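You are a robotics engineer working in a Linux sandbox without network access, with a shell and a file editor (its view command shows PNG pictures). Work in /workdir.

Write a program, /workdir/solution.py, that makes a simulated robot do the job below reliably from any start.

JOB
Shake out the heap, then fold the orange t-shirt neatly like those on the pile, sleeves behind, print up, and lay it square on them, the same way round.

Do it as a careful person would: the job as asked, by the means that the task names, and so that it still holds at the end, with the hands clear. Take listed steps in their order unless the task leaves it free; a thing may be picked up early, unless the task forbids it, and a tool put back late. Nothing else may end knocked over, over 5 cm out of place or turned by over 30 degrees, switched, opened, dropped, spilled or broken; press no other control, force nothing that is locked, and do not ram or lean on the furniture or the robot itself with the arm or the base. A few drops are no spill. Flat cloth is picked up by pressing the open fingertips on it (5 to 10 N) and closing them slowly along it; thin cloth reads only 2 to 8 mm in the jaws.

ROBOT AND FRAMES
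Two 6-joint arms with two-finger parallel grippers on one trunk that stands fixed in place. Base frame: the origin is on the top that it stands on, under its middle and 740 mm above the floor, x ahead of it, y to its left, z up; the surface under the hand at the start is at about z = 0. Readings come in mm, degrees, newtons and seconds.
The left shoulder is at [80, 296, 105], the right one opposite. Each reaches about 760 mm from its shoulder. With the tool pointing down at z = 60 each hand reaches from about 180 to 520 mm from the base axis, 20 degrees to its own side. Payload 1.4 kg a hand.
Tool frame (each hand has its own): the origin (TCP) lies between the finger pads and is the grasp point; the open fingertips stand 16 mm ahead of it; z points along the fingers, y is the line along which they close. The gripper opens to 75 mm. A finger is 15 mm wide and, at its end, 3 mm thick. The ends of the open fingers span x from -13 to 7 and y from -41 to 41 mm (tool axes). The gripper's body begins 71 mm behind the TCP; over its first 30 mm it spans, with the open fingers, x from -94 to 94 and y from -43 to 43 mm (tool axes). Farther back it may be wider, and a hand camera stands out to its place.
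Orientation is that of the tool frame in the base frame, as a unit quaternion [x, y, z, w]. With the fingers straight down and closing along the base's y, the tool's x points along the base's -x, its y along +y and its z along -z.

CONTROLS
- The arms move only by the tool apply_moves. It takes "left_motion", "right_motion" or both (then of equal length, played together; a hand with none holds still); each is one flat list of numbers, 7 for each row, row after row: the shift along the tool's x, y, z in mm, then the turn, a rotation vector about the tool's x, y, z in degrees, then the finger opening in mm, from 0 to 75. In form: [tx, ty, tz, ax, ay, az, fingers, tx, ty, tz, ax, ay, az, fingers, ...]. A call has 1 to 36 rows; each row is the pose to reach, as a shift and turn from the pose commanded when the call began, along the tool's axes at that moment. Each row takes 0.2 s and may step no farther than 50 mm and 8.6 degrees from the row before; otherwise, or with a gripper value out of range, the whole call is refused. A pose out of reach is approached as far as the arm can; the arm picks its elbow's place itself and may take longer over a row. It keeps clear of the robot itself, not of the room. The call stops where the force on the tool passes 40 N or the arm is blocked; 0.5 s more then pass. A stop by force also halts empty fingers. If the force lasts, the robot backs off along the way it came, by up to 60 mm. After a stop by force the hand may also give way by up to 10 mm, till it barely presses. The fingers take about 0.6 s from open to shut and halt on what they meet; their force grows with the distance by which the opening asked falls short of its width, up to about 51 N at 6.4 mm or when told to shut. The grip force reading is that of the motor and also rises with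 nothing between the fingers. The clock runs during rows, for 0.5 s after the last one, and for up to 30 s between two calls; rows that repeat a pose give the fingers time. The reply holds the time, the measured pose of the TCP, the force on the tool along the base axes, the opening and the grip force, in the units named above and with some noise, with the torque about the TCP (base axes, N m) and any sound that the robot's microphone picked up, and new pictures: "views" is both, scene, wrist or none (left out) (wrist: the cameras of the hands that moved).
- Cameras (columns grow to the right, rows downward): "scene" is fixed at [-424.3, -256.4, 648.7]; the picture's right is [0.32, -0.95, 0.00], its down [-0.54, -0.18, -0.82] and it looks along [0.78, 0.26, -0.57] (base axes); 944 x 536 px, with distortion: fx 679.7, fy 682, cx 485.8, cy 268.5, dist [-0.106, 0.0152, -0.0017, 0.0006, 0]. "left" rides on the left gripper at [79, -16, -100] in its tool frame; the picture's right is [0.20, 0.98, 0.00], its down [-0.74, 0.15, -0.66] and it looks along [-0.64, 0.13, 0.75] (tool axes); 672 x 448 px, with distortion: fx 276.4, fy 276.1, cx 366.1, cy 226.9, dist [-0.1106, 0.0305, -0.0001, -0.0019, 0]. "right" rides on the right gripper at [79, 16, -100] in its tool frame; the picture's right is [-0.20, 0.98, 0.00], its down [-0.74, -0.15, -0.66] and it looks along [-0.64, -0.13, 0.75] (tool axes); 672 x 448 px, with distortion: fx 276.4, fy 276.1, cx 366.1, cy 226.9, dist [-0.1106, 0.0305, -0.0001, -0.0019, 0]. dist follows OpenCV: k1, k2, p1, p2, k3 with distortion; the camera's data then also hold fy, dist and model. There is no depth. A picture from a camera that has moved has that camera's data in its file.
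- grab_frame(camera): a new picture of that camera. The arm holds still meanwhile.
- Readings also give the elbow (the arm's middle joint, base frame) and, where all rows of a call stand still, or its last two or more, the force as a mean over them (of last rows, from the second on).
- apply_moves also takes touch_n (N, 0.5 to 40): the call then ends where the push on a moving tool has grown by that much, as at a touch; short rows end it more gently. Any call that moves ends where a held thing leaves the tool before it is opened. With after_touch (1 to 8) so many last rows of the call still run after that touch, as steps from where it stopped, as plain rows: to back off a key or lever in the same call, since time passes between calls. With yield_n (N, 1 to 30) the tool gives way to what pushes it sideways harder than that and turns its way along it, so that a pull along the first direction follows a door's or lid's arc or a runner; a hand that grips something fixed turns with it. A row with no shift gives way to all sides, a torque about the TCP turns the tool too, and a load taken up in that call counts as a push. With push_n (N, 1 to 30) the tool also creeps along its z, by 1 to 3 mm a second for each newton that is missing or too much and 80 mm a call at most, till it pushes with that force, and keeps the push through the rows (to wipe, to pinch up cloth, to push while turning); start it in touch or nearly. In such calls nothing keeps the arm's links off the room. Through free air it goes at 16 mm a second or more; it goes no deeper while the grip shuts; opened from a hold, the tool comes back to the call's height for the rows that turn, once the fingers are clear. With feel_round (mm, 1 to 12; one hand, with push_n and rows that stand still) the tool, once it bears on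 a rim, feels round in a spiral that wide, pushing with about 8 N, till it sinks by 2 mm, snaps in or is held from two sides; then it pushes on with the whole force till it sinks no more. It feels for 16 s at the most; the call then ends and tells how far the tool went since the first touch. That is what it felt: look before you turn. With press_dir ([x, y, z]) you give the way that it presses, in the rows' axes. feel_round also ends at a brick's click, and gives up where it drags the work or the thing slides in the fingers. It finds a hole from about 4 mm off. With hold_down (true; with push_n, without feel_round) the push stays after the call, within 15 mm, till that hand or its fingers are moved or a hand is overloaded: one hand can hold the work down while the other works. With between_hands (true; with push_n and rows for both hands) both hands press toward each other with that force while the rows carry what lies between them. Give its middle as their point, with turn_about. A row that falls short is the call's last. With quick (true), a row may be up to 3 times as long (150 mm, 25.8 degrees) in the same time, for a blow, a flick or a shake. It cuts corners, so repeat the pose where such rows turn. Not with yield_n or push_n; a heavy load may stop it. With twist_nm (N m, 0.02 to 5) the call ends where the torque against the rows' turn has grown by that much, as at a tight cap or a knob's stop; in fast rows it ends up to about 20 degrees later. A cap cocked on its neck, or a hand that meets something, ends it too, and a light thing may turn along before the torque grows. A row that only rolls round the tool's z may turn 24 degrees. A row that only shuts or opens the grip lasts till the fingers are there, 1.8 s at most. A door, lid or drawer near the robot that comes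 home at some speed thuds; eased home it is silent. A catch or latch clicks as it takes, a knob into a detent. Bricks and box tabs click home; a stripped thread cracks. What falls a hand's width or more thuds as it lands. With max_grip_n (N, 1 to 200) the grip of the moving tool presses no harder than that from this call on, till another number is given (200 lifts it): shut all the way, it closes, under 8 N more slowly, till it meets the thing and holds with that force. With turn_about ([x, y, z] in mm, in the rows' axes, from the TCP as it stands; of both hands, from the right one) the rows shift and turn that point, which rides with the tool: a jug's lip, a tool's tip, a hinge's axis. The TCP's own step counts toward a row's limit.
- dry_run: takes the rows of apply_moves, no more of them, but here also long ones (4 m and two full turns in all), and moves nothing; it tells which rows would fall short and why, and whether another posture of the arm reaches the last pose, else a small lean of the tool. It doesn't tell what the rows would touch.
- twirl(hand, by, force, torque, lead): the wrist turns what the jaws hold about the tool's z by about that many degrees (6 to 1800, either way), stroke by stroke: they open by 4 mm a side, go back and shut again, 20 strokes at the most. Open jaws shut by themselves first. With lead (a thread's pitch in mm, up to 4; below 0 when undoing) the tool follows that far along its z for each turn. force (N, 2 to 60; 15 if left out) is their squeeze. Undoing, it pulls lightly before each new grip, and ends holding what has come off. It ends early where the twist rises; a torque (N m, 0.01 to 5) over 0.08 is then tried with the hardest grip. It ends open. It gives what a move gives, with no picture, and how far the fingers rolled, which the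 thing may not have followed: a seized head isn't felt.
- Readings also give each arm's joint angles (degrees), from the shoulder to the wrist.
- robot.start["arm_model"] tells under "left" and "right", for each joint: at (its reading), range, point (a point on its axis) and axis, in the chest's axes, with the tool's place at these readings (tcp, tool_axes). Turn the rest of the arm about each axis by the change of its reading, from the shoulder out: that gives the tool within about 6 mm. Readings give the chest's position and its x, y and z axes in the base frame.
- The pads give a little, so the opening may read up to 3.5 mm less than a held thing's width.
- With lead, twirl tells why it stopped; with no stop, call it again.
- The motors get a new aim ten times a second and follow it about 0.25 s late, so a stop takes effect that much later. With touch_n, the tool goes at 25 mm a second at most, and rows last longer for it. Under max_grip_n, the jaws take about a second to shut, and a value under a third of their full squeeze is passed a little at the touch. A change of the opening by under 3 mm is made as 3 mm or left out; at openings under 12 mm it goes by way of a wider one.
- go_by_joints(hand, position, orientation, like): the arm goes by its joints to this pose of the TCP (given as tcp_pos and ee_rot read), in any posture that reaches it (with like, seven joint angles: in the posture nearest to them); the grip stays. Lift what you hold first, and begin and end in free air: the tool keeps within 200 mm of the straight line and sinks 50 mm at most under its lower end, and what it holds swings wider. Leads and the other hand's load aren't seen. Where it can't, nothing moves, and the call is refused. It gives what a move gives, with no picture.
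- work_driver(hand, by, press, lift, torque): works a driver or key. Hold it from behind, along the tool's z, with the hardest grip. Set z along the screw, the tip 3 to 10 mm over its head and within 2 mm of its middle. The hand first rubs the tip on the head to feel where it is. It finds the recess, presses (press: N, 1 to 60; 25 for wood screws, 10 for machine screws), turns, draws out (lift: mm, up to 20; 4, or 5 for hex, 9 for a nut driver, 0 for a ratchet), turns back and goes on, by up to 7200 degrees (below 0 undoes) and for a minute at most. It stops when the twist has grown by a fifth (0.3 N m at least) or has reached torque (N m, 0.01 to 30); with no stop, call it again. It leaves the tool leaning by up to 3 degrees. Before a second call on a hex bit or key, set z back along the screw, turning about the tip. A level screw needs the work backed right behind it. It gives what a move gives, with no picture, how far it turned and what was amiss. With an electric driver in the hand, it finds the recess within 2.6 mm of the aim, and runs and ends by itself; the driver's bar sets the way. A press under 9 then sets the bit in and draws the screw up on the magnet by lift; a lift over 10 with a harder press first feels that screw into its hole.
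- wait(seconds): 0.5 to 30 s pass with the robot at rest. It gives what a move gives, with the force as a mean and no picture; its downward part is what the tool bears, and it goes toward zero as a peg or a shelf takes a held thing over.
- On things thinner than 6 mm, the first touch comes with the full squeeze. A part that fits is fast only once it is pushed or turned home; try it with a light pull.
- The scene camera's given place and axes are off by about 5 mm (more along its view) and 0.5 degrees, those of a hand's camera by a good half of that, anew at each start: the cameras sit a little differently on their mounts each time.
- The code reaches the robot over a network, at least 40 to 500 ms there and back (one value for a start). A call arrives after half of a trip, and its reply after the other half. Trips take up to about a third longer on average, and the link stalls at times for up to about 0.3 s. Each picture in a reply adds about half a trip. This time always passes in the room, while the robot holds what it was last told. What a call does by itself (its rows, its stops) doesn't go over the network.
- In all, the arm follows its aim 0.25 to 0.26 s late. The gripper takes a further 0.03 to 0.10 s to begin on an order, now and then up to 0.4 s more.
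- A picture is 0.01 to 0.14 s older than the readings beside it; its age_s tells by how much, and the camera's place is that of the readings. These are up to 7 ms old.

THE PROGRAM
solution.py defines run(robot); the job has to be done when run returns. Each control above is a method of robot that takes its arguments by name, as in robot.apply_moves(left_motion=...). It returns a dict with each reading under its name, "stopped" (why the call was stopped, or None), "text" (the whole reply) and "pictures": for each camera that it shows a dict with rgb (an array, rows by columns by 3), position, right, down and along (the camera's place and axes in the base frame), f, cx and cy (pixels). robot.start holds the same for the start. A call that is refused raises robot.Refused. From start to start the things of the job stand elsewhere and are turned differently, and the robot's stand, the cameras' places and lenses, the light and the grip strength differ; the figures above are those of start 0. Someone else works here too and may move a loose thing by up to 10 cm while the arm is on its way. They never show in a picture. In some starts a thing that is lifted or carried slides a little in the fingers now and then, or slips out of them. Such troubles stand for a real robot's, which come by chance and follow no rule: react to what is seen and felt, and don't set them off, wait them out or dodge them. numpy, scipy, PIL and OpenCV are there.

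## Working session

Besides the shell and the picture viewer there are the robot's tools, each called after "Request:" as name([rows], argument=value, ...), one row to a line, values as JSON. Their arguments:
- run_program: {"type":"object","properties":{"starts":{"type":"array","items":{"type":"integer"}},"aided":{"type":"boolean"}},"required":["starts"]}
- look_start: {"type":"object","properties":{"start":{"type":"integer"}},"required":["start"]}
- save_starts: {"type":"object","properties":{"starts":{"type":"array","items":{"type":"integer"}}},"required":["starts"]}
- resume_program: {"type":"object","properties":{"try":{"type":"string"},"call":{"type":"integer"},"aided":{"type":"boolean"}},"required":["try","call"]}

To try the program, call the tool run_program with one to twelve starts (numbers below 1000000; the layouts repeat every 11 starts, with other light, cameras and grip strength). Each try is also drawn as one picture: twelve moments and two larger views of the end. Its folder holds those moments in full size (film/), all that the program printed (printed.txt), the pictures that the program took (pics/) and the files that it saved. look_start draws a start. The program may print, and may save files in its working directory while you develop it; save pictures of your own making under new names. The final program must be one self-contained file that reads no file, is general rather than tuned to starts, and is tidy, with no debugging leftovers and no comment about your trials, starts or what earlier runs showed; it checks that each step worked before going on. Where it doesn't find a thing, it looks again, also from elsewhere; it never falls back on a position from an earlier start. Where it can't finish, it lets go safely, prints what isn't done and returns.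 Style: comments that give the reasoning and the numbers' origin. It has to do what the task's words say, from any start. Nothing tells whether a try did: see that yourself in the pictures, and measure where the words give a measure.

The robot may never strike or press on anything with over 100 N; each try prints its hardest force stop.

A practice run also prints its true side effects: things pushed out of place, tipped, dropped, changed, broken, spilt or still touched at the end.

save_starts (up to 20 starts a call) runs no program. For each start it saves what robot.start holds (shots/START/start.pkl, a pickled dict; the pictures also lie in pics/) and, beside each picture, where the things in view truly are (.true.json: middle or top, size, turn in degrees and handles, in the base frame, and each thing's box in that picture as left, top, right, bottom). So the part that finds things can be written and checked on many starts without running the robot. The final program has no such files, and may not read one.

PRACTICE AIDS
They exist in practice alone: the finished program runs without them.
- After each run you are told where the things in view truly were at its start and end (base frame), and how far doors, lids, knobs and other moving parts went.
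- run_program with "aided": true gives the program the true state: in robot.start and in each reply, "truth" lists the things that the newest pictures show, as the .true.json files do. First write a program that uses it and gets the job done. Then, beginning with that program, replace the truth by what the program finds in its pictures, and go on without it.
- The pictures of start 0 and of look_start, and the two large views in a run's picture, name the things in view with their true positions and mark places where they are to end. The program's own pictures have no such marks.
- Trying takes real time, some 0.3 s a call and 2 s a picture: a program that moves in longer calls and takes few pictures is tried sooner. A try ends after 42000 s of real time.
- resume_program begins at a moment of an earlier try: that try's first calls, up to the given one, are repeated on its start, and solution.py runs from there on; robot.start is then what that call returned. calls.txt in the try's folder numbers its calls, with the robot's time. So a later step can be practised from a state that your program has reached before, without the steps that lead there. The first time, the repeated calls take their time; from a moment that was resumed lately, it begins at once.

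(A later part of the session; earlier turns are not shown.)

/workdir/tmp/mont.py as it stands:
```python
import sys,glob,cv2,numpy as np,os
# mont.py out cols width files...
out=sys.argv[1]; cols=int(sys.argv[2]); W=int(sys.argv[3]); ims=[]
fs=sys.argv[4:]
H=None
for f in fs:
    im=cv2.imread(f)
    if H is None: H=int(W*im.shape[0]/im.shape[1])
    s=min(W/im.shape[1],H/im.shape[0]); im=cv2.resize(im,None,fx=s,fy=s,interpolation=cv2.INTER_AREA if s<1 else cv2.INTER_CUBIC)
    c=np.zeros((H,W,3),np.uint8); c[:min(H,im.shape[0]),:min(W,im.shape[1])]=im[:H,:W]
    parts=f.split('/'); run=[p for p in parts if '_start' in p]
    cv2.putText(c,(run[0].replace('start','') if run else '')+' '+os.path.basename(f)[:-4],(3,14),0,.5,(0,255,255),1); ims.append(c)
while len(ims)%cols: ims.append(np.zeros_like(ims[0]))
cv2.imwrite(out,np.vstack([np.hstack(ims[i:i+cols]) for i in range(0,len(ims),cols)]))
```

Request:
run_program(starts=[0,2,3,15,5,6,7,8,9,10,11,13], aided=true)

```text
start 0: the program ran to its end; ended at 288 s after 91 calls; force stops 0; side effects: none; picture: runs/010_start0/film.png
truly, at the start (base frame, mm): small orange t-shirt middle [188.0, -86.0, 22.0], its own corners (two of the hem, then the upper outer ends) [[276.0, -80.0, 2.0], [216.0, -10.0, 10.0], [134.0, 6.0, 15.0], [207.0, -190.0, 1.0]], the middle of its top edge [96.0, -26.0, 7.0], 23% lying open; folded blue t-shirt middle [179.0, -508.0, 30.0], turned -112.0 degrees; folded grey t-shirt middle [178.0, -517.0, 10.0], turned -115.0 degrees
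truly, at the end (base frame, mm): small orange t-shirt middle [218.0, -12.0, 14.0], its own corners (two of the hem, then the upper outer ends) [[138.0, 115.0, 37.0], [151.0, -102.0, 28.0], [307.0, -82.0, 46.0], [366.0, 111.0, 4.0]], the middle of its top edge [317.0, -89.0, 2.0], 55% lying open; folded blue t-shirt middle [179.0, -508.0, 30.0], turned -112.0 degrees; folded grey t-shirt middle [178.0, -517.0, 10.0], turned -115.0 degrees
   try: experiment(Spy(robot))
         ~~~~~~~~~~^^^^^^^^^^^^
  File "solution.py", line 844, in experiment
    w, s = begin(spy); s = unfold(w, s, spy)
                           ~~~~~~^^^^^^^^^^^
  File "solution.py", line 842, in unfold
    raise Trouble('not flat')
<run_path>.Trouble: not flat

start 2: the program ran to its end; ended at 270 s after 96 calls; force stops 0; side effects: none; picture: runs/010_start2/film.png
truly, at the start (base frame, mm): small orange t-shirt middle [171.0, -87.0, 22.0], its own corners (two of the hem, then the upper outer ends) [[167.0, 1.0, 2.0], [95.0, -57.0, 10.0], [78.0, -138.0, 15.0], [275.0, -70.0, 1.0]], the middle of its top edge [109.0, -178.0, 7.0], 24% lying open; folded blue t-shirt middle [134.0, -521.0, 30.0], turned -76.0 degrees; folded grey t-shirt middle [141.0, -522.0, 10.0], turned -79.0 degrees
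truly, at the end (base frame, mm): small orange t-shirt middle [197.0, -46.0, 11.0], its own corners (two of the hem, then the upper outer ends) [[83.0, -154.0, 43.0], [108.0, 114.0, 30.0], [337.0, 122.0, 1.0], [228.0, -166.0, 7.0]], the middle of its top edge [334.0, -114.0, 4.0], 61% lying open; folded blue t-shirt middle [134.0, -521.0, 30.0], turned -76.0 degrees; folded grey t-shirt middle [141.0, -522.0, 10.0], turned -79.0 degrees
   try: experiment(Spy(robot))
         ~~~~~~~~~~^^^^^^^^^^^^
  File "solution.py", line 844, in experiment
    w, s = begin(spy); s = unfold(w, s, spy)
                           ~~~~~~^^^^^^^^^^^
  File "solution.py", line 842, in unfold
    raise Trouble('not flat')
<run_path>.Trouble: not flat

start 3: the program ran to its end; ended at 271 s after 95 calls; force stops 0; side effects: none; picture: runs/010_start3/film.png
truly, at the start (base frame, mm): small orange t-shirt middle [189.0, -86.0, 22.0], its own corners (two of the hem, then the upper outer ends) [[277.0, -90.0, 2.0], [225.0, -14.0, 10.0], [145.0, 11.0, 15.0], [197.0, -192.0, 1.0]], the middle of its top edge [103.0, -18.0, 7.0], 24% lying open; folded blue t-shirt middle [114.0, -507.0, 30.0], turned -99.0 degrees; folded grey t-shirt middle [117.0, -515.0, 10.0], turned -102.0 degrees
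truly, at the end (base frame, mm): small orange t-shirt middle [186.0, 23.0, 13.0], its own corners (two of the hem, then the upper outer ends) [[70.0, 171.0, 18.0], [113.0, -96.0, 3.0], [243.0, -63.0, 1.0], [223.0, 143.0, 5.0]], the middle of its top edge [331.0, 0.0, 2.0], 52% lying open
   try: experiment(Spy(robot))
         ~~~~~~~~~~^^^^^^^^^^^^
  File "solution.py", line 844, in experiment
    w, s = begin(spy); s = unfold(w, s, spy)
                           ~~~~~~^^^^^^^^^^^
  File "solution.py", line 842, in unfold
    raise Trouble('not flat')
<run_path>.Trouble: not flat

start 15: the program ran to its end; ended at 281 s after 94 calls; force stops 0; side effects: none; picture: runs/010_start15/film.png
truly, at the start (base frame, mm): small orange t-shirt middle [168.0, -92.0, 22.0], its own corners (two of the hem, then the upper outer ends) [[125.0, -14.0, 2.0], [87.0, -98.0, 10.0], [107.0, -179.0, 15.0], [254.0, -30.0, 1.0]], the middle of its top edge [153.0, -201.0, 7.0], 24% lying open; folded blue t-shirt middle [214.0, -496.0, 30.0], turned -69.0 degrees; folded grey t-shirt middle [221.0, -496.0, 10.0], turned -72.0 degrees
truly, at the end (base frame, mm): small orange t-shirt middle [138.0, 4.0, 21.0], its own corners (two of the hem, then the upper outer ends) [[254.0, 55.0, 2.0], [131.0, -177.0, 7.0], [132.0, -85.0, 7.0], [158.0, 42.0, 53.0]], the middle of its top edge [141.0, 53.0, 14.0], 29% lying open; folded blue t-shirt middle [214.0, -496.0, 30.0], turned -69.0 degrees
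   try: experiment(Spy(robot))
         ~~~~~~~~~~^^^^^^^^^^^^
  File "solution.py", line 844, in experiment
    w, s = begin(spy); s = unfold(w, s, spy)
                           ~~~~~~^^^^^^^^^^^
  File "solution.py", line 842, in unfold
    raise Trouble('not flat')
<run_path>.Trouble: not flat

start 5: the program ran to its end; ended at 239 s after 78 calls; force stops 0; side effects: none; picture: runs/010_start5/film.png
truly, at the start (base frame, mm): small orange t-shirt middle [169.0, -89.0, 22.0], its own corners (two of the hem, then the upper outer ends) [[147.0, -4.0, 2.0], [89.0, -75.0, 10.0], [89.0, -159.0, 15.0], [268.0, -50.0, 1.0]], the middle of its top edge [128.0, -191.0, 7.0], 24% lying open; folded blue t-shirt middle [220.0, -482.0, 30.0], turned -88.0 degrees; folded grey t-shirt middle [227.0, -488.0, 10.0], turned -90.0 degrees
truly, at the end (base frame, mm): small orange t-shirt middle [286.0, -116.0, 31.0], its own corners (two of the hem, then the upper outer ends) [[192.0, -168.0, 32.0], [201.0, -127.0, 21.0], [355.0, -42.0, 6.0], [279.0, -156.0, 1.0]], the middle of its top edge [312.0, -185.0, 13.0], 20% lying open; folded blue t-shirt middle [220.0, -482.0, 30.0], turned -88.0 degrees; folded grey t-shirt middle [227.0, -488.0, 10.0], turned -90.0 degrees
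} | {"grip": OPEN}, {"hold": HANDS, "rows": 2})
    ~~~~~~~^^^^^^^^^^^^^^^^^^^^^^^^^^^^^^^^^^^^^^^^^^^^^^^^^^^^^^^^^^^^^^^^^^^^^^^^^
  File "solution.py", line 614, in go
    raise Trouble("a move was cut short: " + why)
<run_path>.Trouble: a move was cut short: the left hand fell short of its path

start 6: the program ran to its end; ended at 309 s after 86 calls; force stops 0; side effects: none; picture: runs/010_start6/film.png
truly, at the start (base frame, mm): small orange t-shirt middle [172.0, -86.0, 22.0], its own corners (two of the hem, then the upper outer ends) [[186.0, 2.0, 2.0], [104.0, -41.0, 10.0], [71.0, -118.0, 15.0], [278.0, -89.0, 1.0]], the middle of its top edge [95.0, -163.0, 7.0], 24% lying open; folded blue t-shirt middle [151.0, -509.0, 30.0], turned -91.0 degrees; folded grey t-shirt middle [157.0, -516.0, 10.0], turned -93.0 degrees
truly, at the end (base frame, mm): small orange t-shirt middle [281.0, -14.0, 8.0], its own corners (two of the hem, then the upper outer ends) [[394.0, 194.0, 4.0], [143.0, 152.0, 9.0], [161.0, -162.0, 18.0], [352.0, -71.0, 4.0]], the middle of its top edge [305.0, -155.0, 2.0], 77% lying open; folded blue t-shirt middle [151.0, -509.0, 30.0], turned -91.0 degrees
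   try: experiment(Spy(robot))
         ~~~~~~~~~~^^^^^^^^^^^^
  File "solution.py", line 844, in experiment
    w, s = begin(spy); s = unfold(w, s, spy)
                           ~~~~~~^^^^^^^^^^^
  File "solution.py", line 842, in unfold
    raise Trouble('not flat')
<run_path>.Trouble: not flat

start 7: the program ran to its end; ended at 199 s after 58 calls; force stops 0; side effects: none; picture: runs/010_start7/film.png
truly, at the start (base frame, mm): small orange t-shirt middle [169.0, -89.0, 22.0], its own corners (two of the hem, then the upper outer ends) [[148.0, -3.0, 2.0], [89.0, -74.0, 10.0], [88.0, -158.0, 15.0], [268.0, -51.0, 1.0]], the middle of its top edge [127.0, -190.0, 7.0], 24% lying open; folded blue t-shirt middle [131.0, -514.0, 30.0], turned -84.0 degrees; folded grey t-shirt middle [138.0, -518.0, 10.0], turned -87.0 degrees
truly, at the end (base frame, mm): small orange t-shirt middle [280.0, 8.0, 8.0], its own corners (two of the hem, then the upper outer ends) [[146.0, -132.0, 2.0], [142.0, 141.0, 8.0], [391.0, 164.0, 17.0], [391.0, -116.0, 16.0]], the middle of its top edge [427.0, 13.0, 2.0], 71% lying open
} | {"grip": OPEN}, {"hold": HANDS, "rows": 2})
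    ~~~~~~~^^^^^^^^^^^^^^^^^^^^^^^^^^^^^^^^^^^^^^^^^^^^^^^^^^^^^^^^^^^^^^^^^^^^^^^^^
  File "solution.py", line 614, in go
    raise Trouble("a move was cut short: " + why)
<run_path>.Trouble: a move was cut short: the left hand fell short of its path

start 8: the program ran to its end; ended at 263 s after 89 calls; force stops 0; side effects: none; picture: runs/010_start8/film.png
truly, at the start (base frame, mm): small orange t-shirt middle [168.0, -93.0, 22.0], its own corners (two of the hem, then the upper outer ends) [[121.0, -17.0, 2.0], [88.0, -103.0, 10.0], [112.0, -183.0, 15.0], [251.0, -26.0, 1.0]], the middle of its top edge [159.0, -202.0, 7.0], 24% lying open; folded blue t-shirt middle [184.0, -505.0, 30.0], turned -87.0 degrees; folded grey t-shirt middle [191.0, -511.0, 10.0], turned -89.0 degrees
truly, at the end (base frame, mm): small orange t-shirt middle [250.0, 18.0, 7.0], its own corners (two of the hem, then the upper outer ends) [[164.0, 104.0, 19.0], [174.0, -88.0, 17.0], [302.0, -127.0, 1.0], [322.0, 220.0, 9.0]], the middle of its top edge [410.0, 12.0, 2.0], 74% lying open; folded blue t-shirt middle [184.0, -505.0, 30.0], turned -87.0 degrees; folded grey t-shirt middle [191.0, -511.0, 10.0], turned -89.0 degrees
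   try: experiment(Spy(robot))
         ~~~~~~~~~~^^^^^^^^^^^^
  File "solution.py", line 844, in experiment
    w, s = begin(spy); s = unfold(w, s, spy)
                           ~~~~~~^^^^^^^^^^^
  File "solution.py", line 842, in unfold
    raise Trouble('not flat')
<run_path>.Trouble: not flat

start 9: the program ran to its end; ended at 256 s after 91 calls; force stops 0; side effects: none; picture: runs/010_start9/film.png
truly, at the start (base frame, mm): small orange t-shirt middle [186.0, -106.0, 22.0], its own corners (two of the hem, then the upper outer ends) [[156.0, -189.0, 2.0], [244.0, -162.0, 10.0], [291.0, -94.0, 15.0], [82.0, -82.0, 1.0]], the middle of its top edge [277.0, -45.0, 7.0], 24% lying open; folded blue t-shirt middle [219.0, -471.0, 30.0], turned -95.0 degrees; folded grey t-shirt middle [223.0, -478.0, 10.0], turned -98.0 degrees
truly, at the end (base frame, mm): small orange t-shirt middle [251.0, 157.0, 27.0], its own corners (two of the hem, then the upper outer ends) [[254.0, 164.0, 1.0], [155.0, 141.0, 1.0], [254.0, 148.0, 31.0], [318.0, 111.0, 1.0]], the middle of its top edge [326.0, 125.0, 27.0], 20% lying open; folded blue t-shirt middle [219.0, -471.0, 30.0], turned -95.0 degrees; folded grey t-shirt middle [223.0, -478.0, 10.0], turned -98.0 degrees
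   try: experiment(Spy(robot))
         ~~~~~~~~~~^^^^^^^^^^^^
  File "solution.py", line 844, in experiment
    w, s = begin(spy); s = unfold(w, s, spy)
                           ~~~~~~^^^^^^^^^^^
  File "solution.py", line 842, in unfold
    raise Trouble('not flat')
<run_path>.Trouble: not flat

start 10: the program ran to its end; ended at 310 s after 95 calls; force stops 0; side effects: none; picture: runs/010_start10/film.png
truly, at the start (base frame, mm): small orange t-shirt middle [179.0, -107.0, 22.0], its own corners (two of the hem, then the upper outer ends) [[109.0, -161.0, 2.0], [197.0, -186.0, 10.0], [274.0, -154.0, 15.0], [105.0, -32.0, 1.0]], the middle of its top edge [288.0, -105.0, 7.0], 24% lying open; folded blue t-shirt middle [80.0, -512.0, 30.0], turned -76.0 degrees; folded grey t-shirt middle [87.0, -513.0, 10.0], turned -78.0 degrees
truly, at the end (base frame, mm): small orange t-shirt middle [248.0, 30.0, 9.0], its own corners (two of the hem, then the upper outer ends) [[92.0, 116.0, 5.0], [103.0, -139.0, 5.0], [371.0, -86.0, 1.0], [280.0, 85.0, 6.0]], the middle of its top edge [399.0, 105.0, 3.0], 69% lying open; folded blue t-shirt middle [80.0, -512.0, 30.0], turned -76.0 degrees; folded grey t-shirt middle [87.0, -513.0, 10.0], turned -78.0 degrees
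   try: experiment(Spy(robot))
         ~~~~~~~~~~^^^^^^^^^^^^
  File "solution.py", line 844, in experiment
    w, s = begin(spy); s = unfold(w, s, spy)
                           ~~~~~~^^^^^^^^^^^
  File "solution.py", line 842, in unfold
    raise Trouble('not flat')
<run_path>.Trouble: not flat

start 11: the program ran to its end; ended at 282 s after 94 calls; force stops 0; side effects: none; picture: runs/010_start11/film.png
truly, at the start (base frame, mm): small orange t-shirt middle [188.0, -86.0, 22.0], its own corners (two of the hem, then the upper outer ends) [[276.0, -80.0, 2.0], [216.0, -10.0, 10.0], [134.0, 6.0, 15.0], [207.0, -190.0, 1.0]], the middle of its top edge [96.0, -26.0, 7.0], 23% lying open; folded blue t-shirt middle [179.0, -508.0, 30.0], turned -112.0 degrees; folded grey t-shirt middle [178.0, -517.0, 10.0], turned -115.0 degrees
truly, at the end (base frame, mm): small orange t-shirt middle [285.0, 6.0, 7.0], its own corners (two of the hem, then the upper outer ends) [[159.0, 144.0, 11.0], [141.0, -136.0, 24.0], [374.0, -93.0, 1.0], [344.0, 182.0, 15.0]], the middle of its top edge [425.0, 2.0, 2.0], 74% lying open
   try: experiment(Spy(robot))
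         ~~~~~~~~~~^^^^^^^^^^^^
  File "solution.py", line 844, in experiment
    w, s = begin(spy); s = unfold(w, s, spy)
                           ~~~~~~^^^^^^^^^^^
  File "solution.py", line 842, in unfold
    raise Trouble('not flat')
<run_path>.Trouble: not flat

start 13: the program ran to its end; ended at 285 s after 84 calls; force stops 0; side effects: none; picture: runs/010_start13/film.png
truly, at the start (base frame, mm): small orange t-shirt middle [171.0, -87.0, 22.0], its own corners (two of the hem, then the upper outer ends) [[167.0, 1.0, 2.0], [95.0, -57.0, 10.0], [78.0, -138.0, 15.0], [275.0, -70.0, 1.0]], the middle of its top edge [109.0, -178.0, 7.0], 24% lying open; folded blue t-shirt middle [134.0, -521.0, 30.0], turned -76.0 degrees; folded grey t-shirt middle [141.0, -522.0, 10.0], turned -79.0 degrees
truly, at the end (base frame, mm): small orange t-shirt middle [243.0, 0.0, 13.0], its own corners (two of the hem, then the upper outer ends) [[228.0, -155.0, 1.0], [91.0, -83.0, 3.0], [208.0, 156.0, 1.0], [410.0, -25.0, 3.0]], the middle of its top edge [293.0, 94.0, 12.0], 54% lying open
   try: experiment(Spy(robot))
         ~~~~~~~~~~^^^^^^^^^^^^
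  File "solution.py", line 844, in experiment
    w, s = begin(spy); s = unfold(w, s, spy)
                           ~~~~~~^^^^^^^^^^^
  File "solution.py", line 842, in unfold
    raise Trouble('not flat')
<run_path>.Trouble: not flat
```

```bash
cd /workdir; for s in 0 2 3 15 5 6 7 8 9 10 11 13; do echo == $s $(ls runs/010_start$s/*.jpg | sed 's/.*_//; s/.jpg//') $(grep -E "span|TROUBLE|Trouble:|frame" runs/010_start$s/log.txt | grep -v "log(" | cut -c1-110 | tr '\n' ';'); done; python3 tmp/mont.py tmp/a.png 6 330 $(for s in 0 2 3 15 5 6 7 8 9 10 11 13; do ls runs/010_start$s/v0[3-9]*.jpg | grep -vE "side|moved" ; done)
```

```text
== 0 heap trail1 ends hem sleeves hem sleeves hem span 387.0753115584912;span 244.20434799268267;span 319.4744219980367;TROUBLE the right hand holds no cloth;span 423.3224295036919;span 207.26360620805062;<run_path>.Trouble: not flat;
== 2 heap trail1 ends corner hem hem hem hem span 425.93869386769956;span 362.45283163553535;span 272.21611090906225;span 227.45121294680595;span 227.00145170580564;span 225.940252186857;<run_path>.Trouble: not flat;
== 3 heap trail1 ends sleeves hem hem hem hem span 398.4795113413839;span 395.92788752748584;span 243.75385100481955;span 231.6483039870257;span 222.1041704647029;span 235.96051362907508;<run_path>.Trouble: not flat;
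== 15 heap trail1 ends sleeves hem corner corner hem span 400.08955271126695;span 395.1426853287454;span 236.21795426412908;span 170.9723306013568;TROUBLE the right hand holds no cloth;span 298.2842099537082;<run_path>.Trouble: not flat;
== 5 heap trail1 ends hem hem hem hem span 405.9812789860593;span 281.40644308058194;TROUBLE a move was cut short: the left hand fell short of its path;span 248.62592323752227;TROUBLE the left hand holds no cloth;<run_path>.Trouble: a move was cut short: the left hand fell short of its path;
== 6 heap trail1 ends hem corner corner sleeves corner span 407.6920029174119;TROUBLE the right hand holds no cloth;TROUBLE a move was cut short: the left hand fell short of its path;span 204.40663046752977;span 230.66366162210804;span 324.12507528204407;<run_path>.Trouble: not flat;
== 7 heap trail1 ends hem hem span 382.98180861348663;span 265.4402746560111;TROUBLE the left hand holds no cloth;<run_path>.Trouble: a move was cut short: the left hand fell short of its path;
== 8 heap trail1 ends corner sleeves hem corner corner span 410.0088252526845;span 405.1738756132742;span 382.3355437666273;span 226.4999658333234;TROUBLE a move was cut short: the left hand fell short of its path;span 255.9267792495283;<run_path>.Trouble: not flat;
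== 9 heap trail1 ends sleeves hem hem corner corner span 389.9349833144643;span 309.3266691261387;span 255.760574689596;span 222.7580221115294;span 286.70431649384943;TROUBLE the right hand holds no cloth;<run_path>.Trouble: not flat;
== 10 heap trail1 ends hem hem hem hem hem span 365.7691092470359;span 247.9821602223442;span 230.1959525528484;span 264.2788173763413;span 254.61192417362946;span 236.70810966790216;<run_path>.Trouble: not flat;
== 11 heap trail1 ends corner sleeves corner hem hem span 231.68750920942145;span 332.60719329637726;span 386.575681776471;span 395.4777599967021;span 268.54925192764927;span 268.34296551617575;<run_path>.Trouble: not flat;
== 13 heap trail1 hem sleeves hem corner corner sleeves span 227.38116251702604;span 342.0205843442158;span 247.11908989912408;TROUBLE a move was cut short: the left hand fell short of its path;span 161.21415879131055;TROUBLE a move was cut short: the left hand fell short of its path;<run_path>.Trouble: not flat;
```

View /workdir/tmp/a.png

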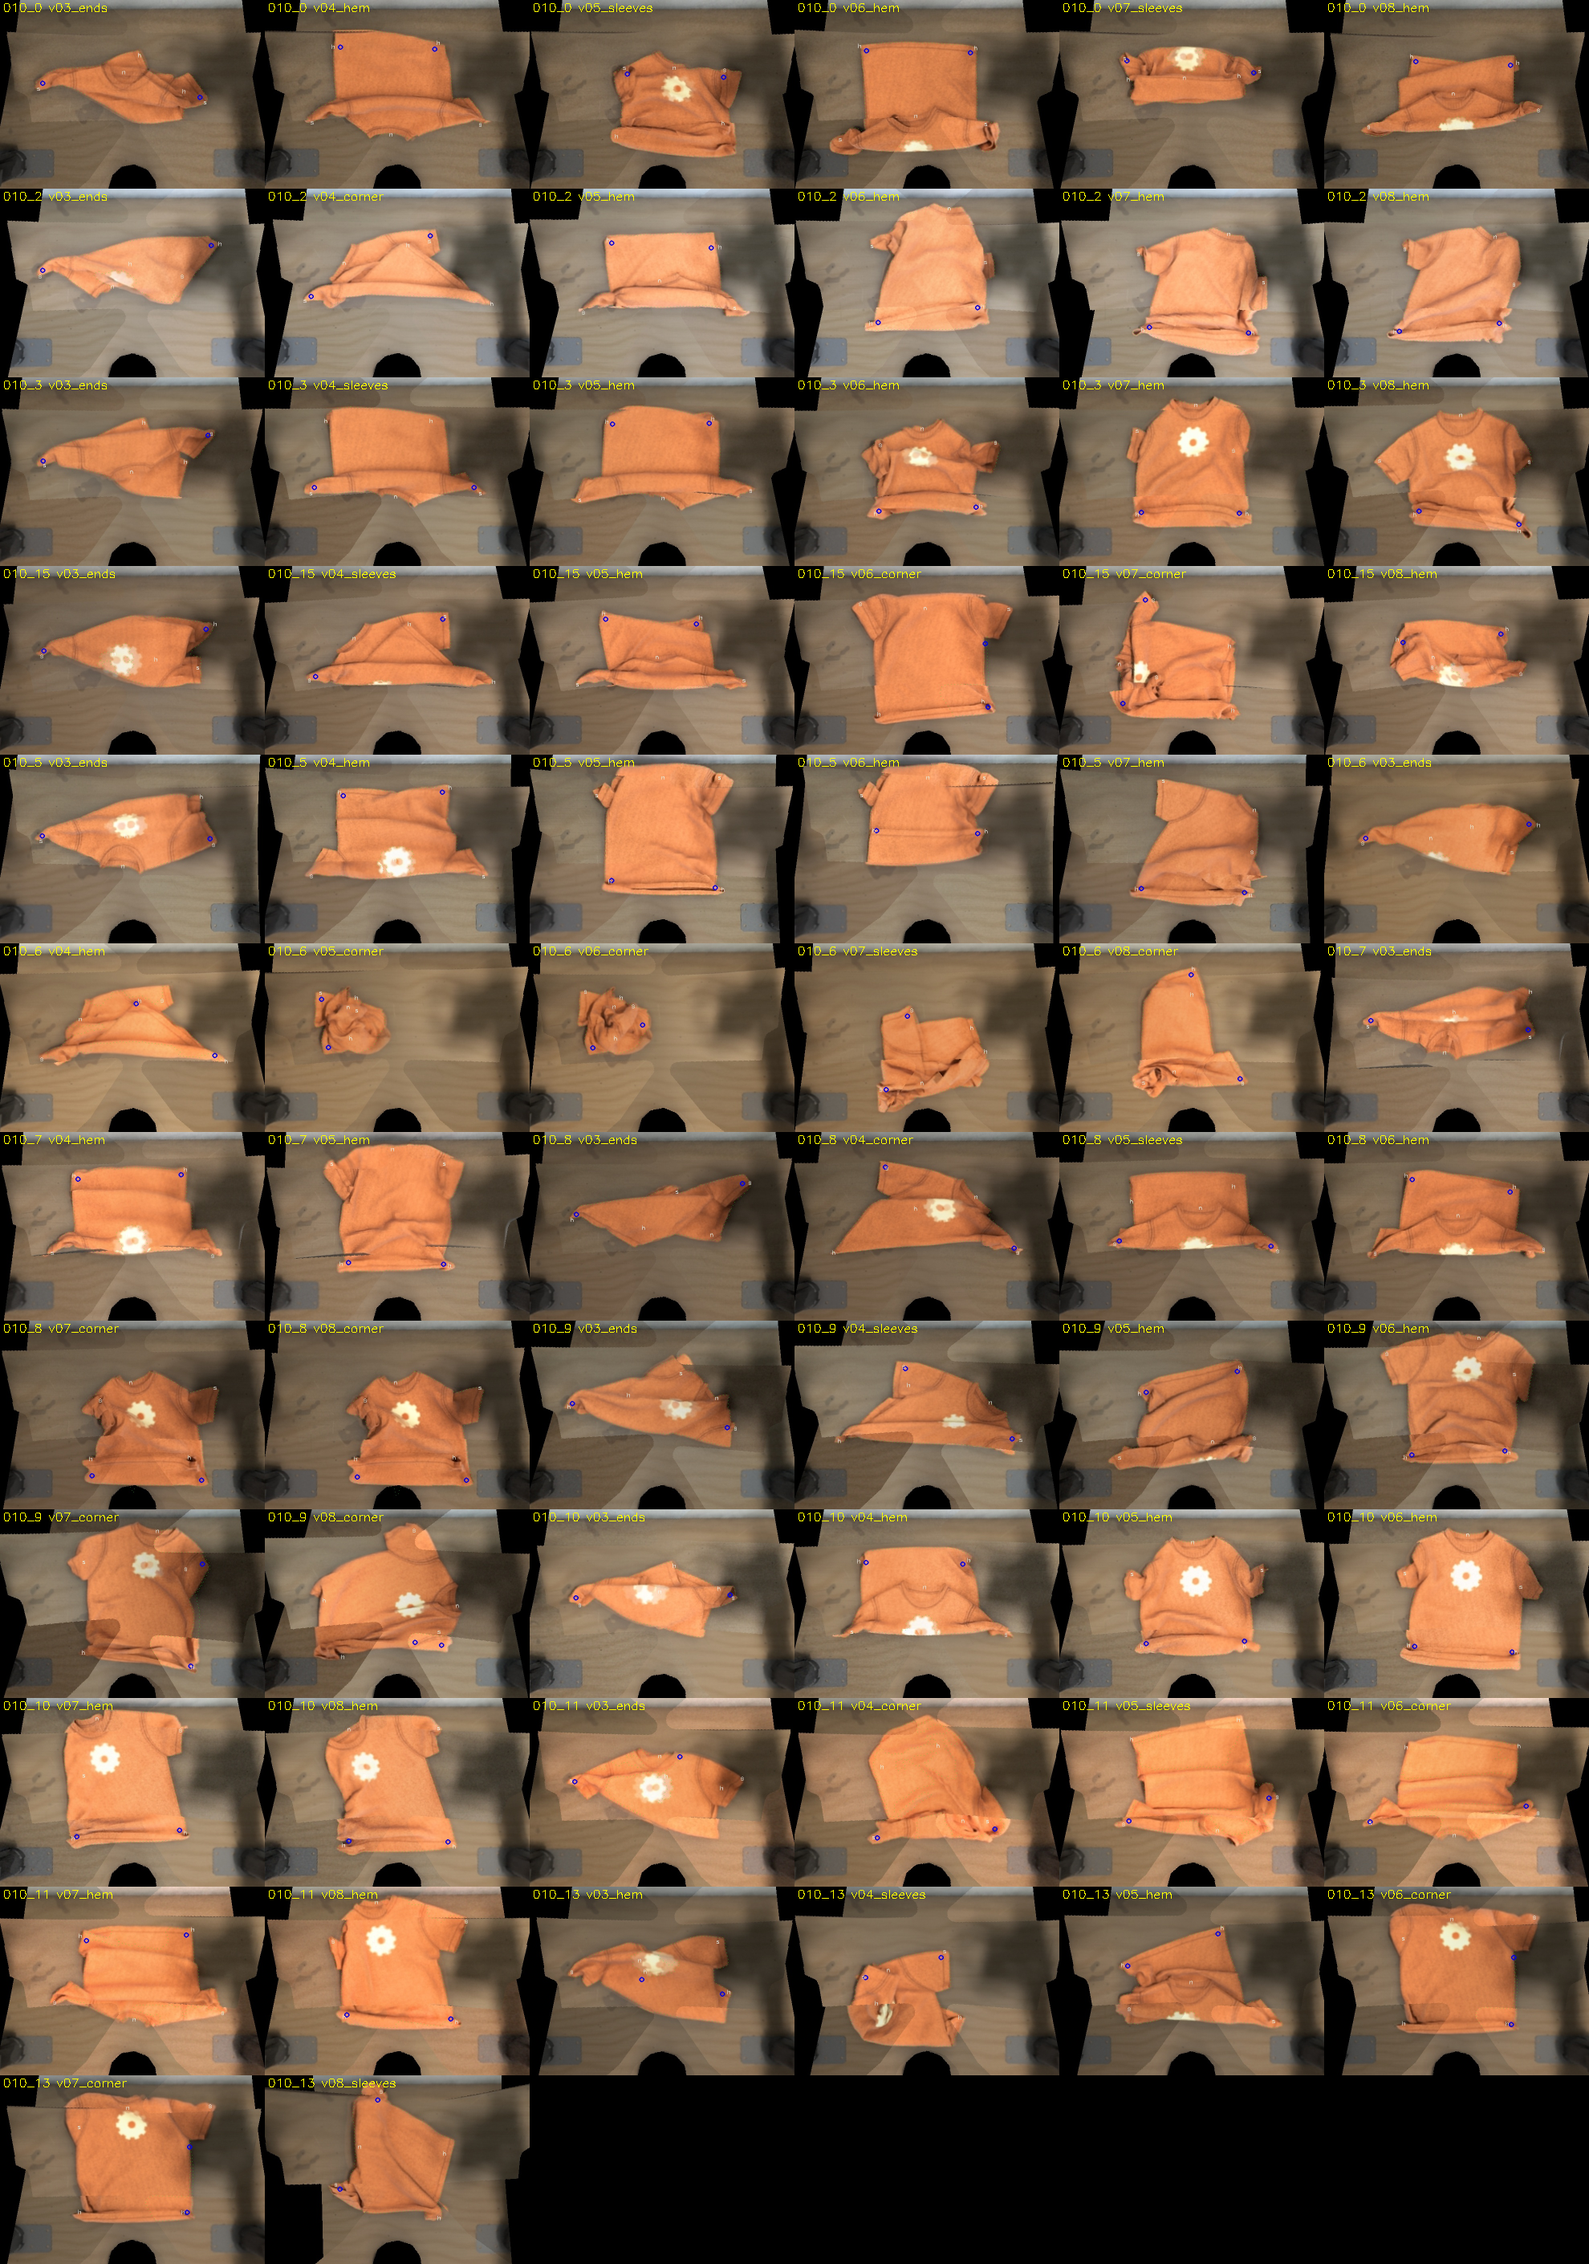

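```bash
cd /workdir; python3 tmp/mont.py tmp/a.png 3 660 runs/010_start10/v06*.jpg runs/010_start3/v08*.jpg runs/010_start15/v06*.jpg runs/010_start0/v04*.jpg runs/010_start8/v06*.jpg runs/010_start7/v05*.jpg; grep -B3 -A12 "view 5" runs/010_start10/log.txt | cut -c1-220; for s in 5 7 8 13; do grep -B2 -m1 "fell short" runs/010_start$s/log.txt | cut -c1-260; done; grep -B3 "Traceback" runs/010_start7/log.txt | cut -c1-260
```

```text
#51   truth {'top_z': 41.0, 'own_corners': [[128.0, 126.0, 11.0], [129.0, -130.0, 10.0], [319.0, -174.0, 1.0], [309.0, 150.0, 6.0]], 'lies_open': 0.65, 'neck': [388.0, -1.0, 2.0]}
#52   truth {'top_z': 41.0, 'own_corners': [[128.0, 126.0, 11.0], [129.0, -130.0, 10.0], [319.0, -174.0, 1.0], [309.0, 150.0, 6.0]], 'lies_open': 0.65, 'neck': [388.0, -1.0, 2.0]}
  grasp cost 60 {'left': (array([136.1, 114.1]), 6.629061710118748), 'right': (array([ 141.8, -131.3]), 98.47152663289151)}
  view 5 hem call 52 area 79340 unseen 0.00 pale 1692
#53 apply 26 rows t=179.8 wall=2775  | l [140. 116.  22.] F[ 0. -1.  9.] o39.8 g0 | r [ 148. -143.   20.] F[-1. -3. 11.] o39.9 g0
#54 apply 10 rows t=192.8 wall=3003  | l [136. 117.  22.] F[-1. -1.  8.] o6.8 g11 | r [ 147. -138.   22.] F[ 1. -1.  6.] o3.3 g59
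level {'left': np.float64(4.964438288707996), 'right': np.float64(12.580266147258627)}
#55 apply 11 rows t=195.9 wall=3056  | l [279. 120. 390.] F[0. 0. 0.] o6.2 g8 | r [ 284. -122.  377.] F[-1.  0. -3.] o3.2 g59
#56 apply 3 rows t=197.6 wall=3087 stopped in row 1 (right hand): the force on the tool changed by as much as was asked; the commanded pose now lies on the row's line, as far along as the tool got | l [280. 126. 389.] F[
#57 apply 1 rows t=198.6 wall=3103  | l [280. 124. 389.] F[1. 0. 2.] o6.1 g8 | r [ 284. -128.  378.] F[0. 2. 3.] o3.2 g59
#58 apply 6 rows t=200.6 wall=3138  | l [281. 124. 386.] F[ 1.  0. -0.] o6.1 g8 | r [ 284. -130.  376.] F[-0.  0. -1.] o3.2 g59
#59 apply 17 rows t=205.0 wall=3216  | l [129. 117.  28.] F[ 0. -1.  1.] o6.1 g7 | r [ 133. -137.   27.] F[-1. -1.  2.] o3.2 g58
#60 apply 6 rows t=207.1 wall=3248  | l [124. 120.  94.] F[1. 0. 0.] o30.1 g0 | r [ 130. -140.   95.] F[-0.  0. -1.] o30.3 g0
span 230.1959525528484
#61 apply 22 rows t=212.3 wall=3263  | l [257. 130. 311.] F[ 0. -0. -1.] o73.1 g0 | r [ 255. -134.  311.] F[ 1.  0. -0.] o75.0 g0
#62   truth {'top_z': 33.0, 'own_corners': [[131.0, 121.0, 9.0], [114.0, -146.0, 17.0], [277.0, -159.0, 1.0], [311.0, 130.0, 6.0]], 'lies_open': 0.77, 'neck': [407.0, -26.0, 2.0]}
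level {'left': np.float64(2.194282601019964), 'right': np.float64(6.050190959525203)}
#56 apply 12 rows t=166.9 wall=2079  | l [156. 148.  40.] F[-0.  1. -2.] o1.8 g57 | r [ 133. -146.   21.] F[-3. -2.  4.] o1.8 g58 right hand out of reach, approached as far as the arm can
TROUBLE a move was cut short: the left hand fell short of its path
  File "solution.py", line 614, in go
    raise Trouble("a move was cut short: " + why)
<run_path>.Trouble: a move was cut short: the left hand fell short of its path
  view 7 corner call 75 area 74328 unseen 0.03 pale 3508
#76 apply 33 rows t=227.1 wall=3021  | l [100. 106.  65.] F[-0. -1.  0.] o39.9 g0 | r [  82. -180.   72.] F[0. 0. 1.] o40.6 g0 right hand out of reach, approached as far as the arm can
TROUBLE a move was cut short: the left hand fell short of its path
  view 6 corner call 63 area 6620 unseen 0.00 pale 12
#64 apply 36 rows t=218.7 wall=3270  | l [ 320. -124.   90.] F[-2.  4. -2.] o42.5 g0 | r [ 110. -145.   89.] F[-0.  0. -0.] o42.5 g0 right hand out of reach, approached as far as the arm can
TROUBLE a move was cut short: the left hand fell short of its path
#56 apply 8 rows t=192.4 wall=2498  | l [248. 146.  78.] F[ 0. -1.  1.] o0.0 g44 | r [ 251. -151.   74.] F[-1. -1. -1.] o0.0 g29
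#57 apply 6 rows t=194.8 wall=2503  | l [250. 144. 146.] F[-0.  0. -1.] o30.0 g0 | r [ 249. -153.  141.] F[-1. -0. -1.] o30.0 g0
#58 apply 21 rows t=199.2 wall=2513  | l [250. 117. 275.] F[-1. -0.  0.] o64.5 g0 | r [ 248. -129.  279.] F[-0.  1. -1.] o65.0 g0 left hand out of reach, approached as far as the arm can
Traceback (most recent call last):
```

View /workdir/tmp/a.png

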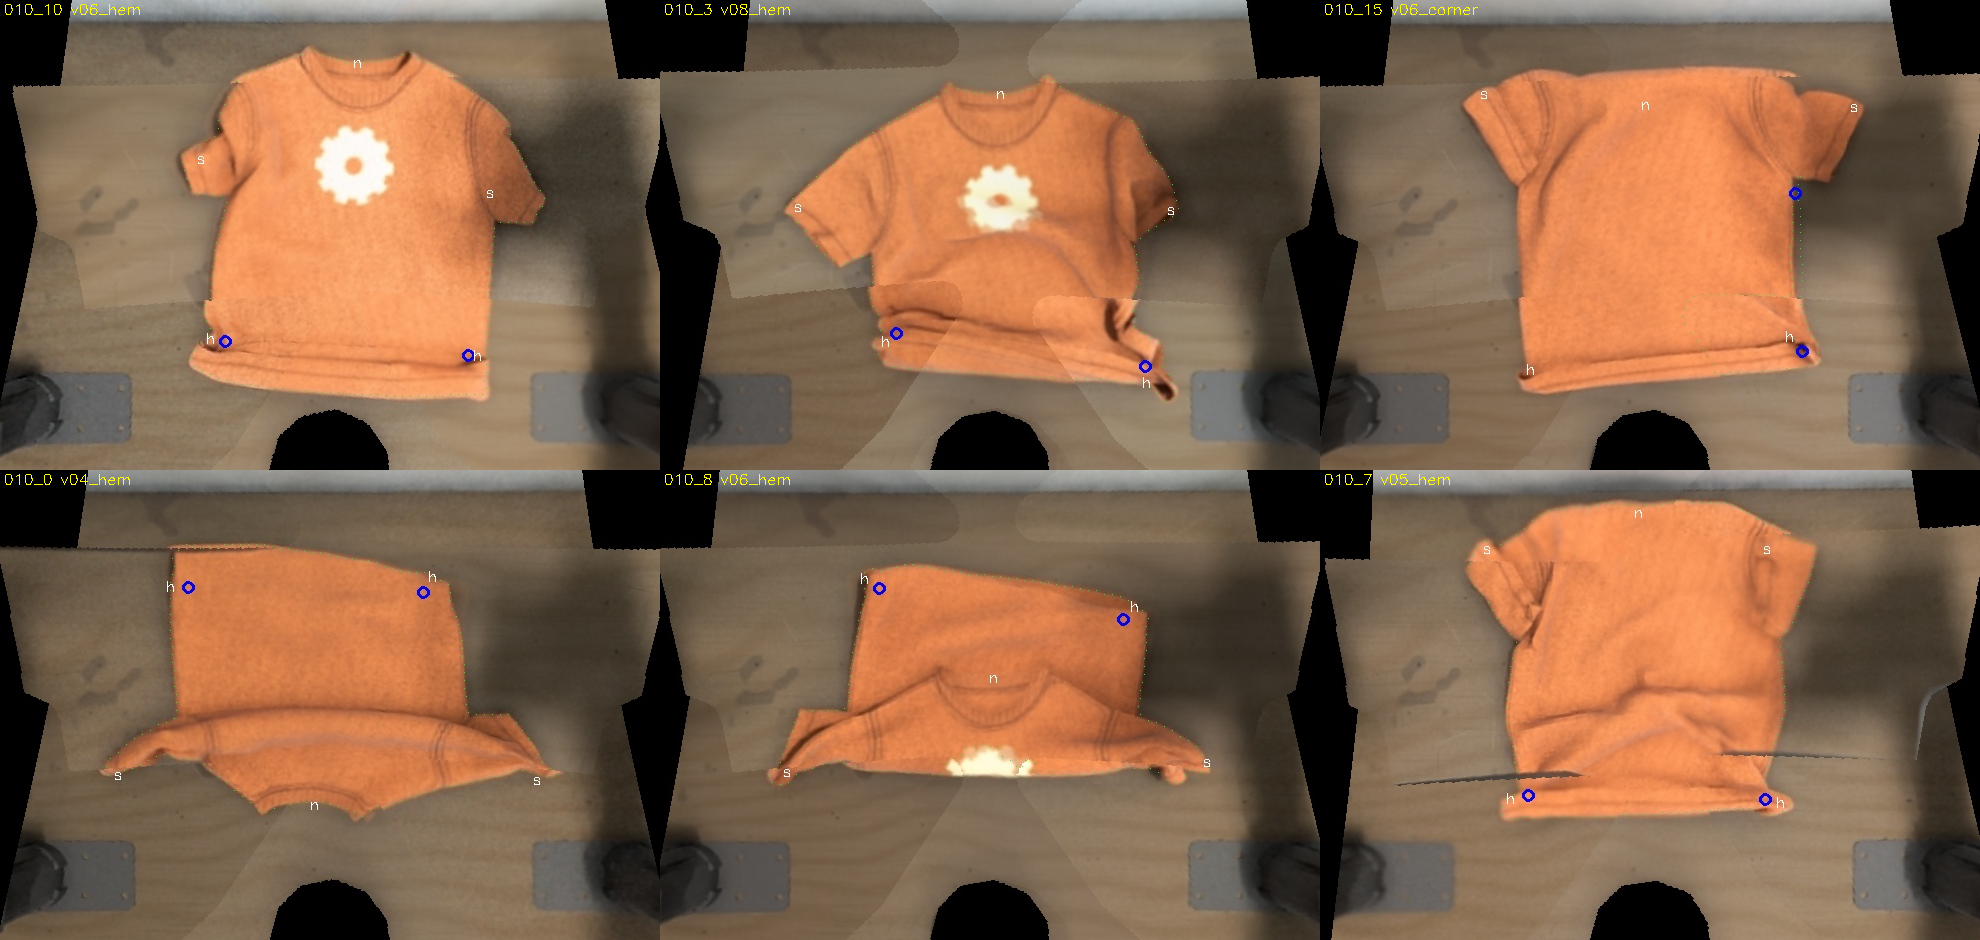

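```bash
cd /workdir; ls; ls src dev tmp runs; wc -l src/*.py dev/*.py
```

```text
__pycache__
dev
pics
runs
shots
solution.py
src
start0
tmp
dev:
common.py
e1.py
e2.py
e3.py
e4.py
e5.py
e6.py
harness.py
lib0.py
lib1.py
mk.sh
state

runs:
002_start12
003_start0
004_start0
004_start2
004_start5
004_start6
005_start0
005_start2
005_start3
005_start4
005_start5
005_start6
005_start7
005_start8
008_start0
008_start10
008_start11
008_start13
008_start15
008_start2
008_start3
008_start5
008_start6
008_start7
008_start8
008_start9
009_start0
009_start2
009_start3
009_start5
010_start0
010_start10
010_start11
010_start13
010_start15
010_start2
010_start3
010_start5
010_start6
010_start7
010_start8
010_start9

src:
a_motion.py
b_vision.py
c_look.py
d_hands.py

tmp:
a.png
b.png
ba.py
ba1.txt
ba2.txt
chroma.py
fake.py
fitm.py
kin.py
log.txt
mont.py
sph.py
t1.py
t2.py
t3.py
t4.py
t5.py
t6.py
views.py
vis.py
  301 src/a_motion.py
  213 src/b_vision.py
   66 src/c_look.py
  143 src/d_hands.py
   29 dev/common.py
   16 dev/e1.py
   36 dev/e2.py
   43 dev/e3.py
   32 dev/e4.py
   19 dev/e5.py
   65 dev/e6.py
   61 dev/harness.py
   98 dev/lib0.py
   22 dev/lib1.py
 1144 total
```

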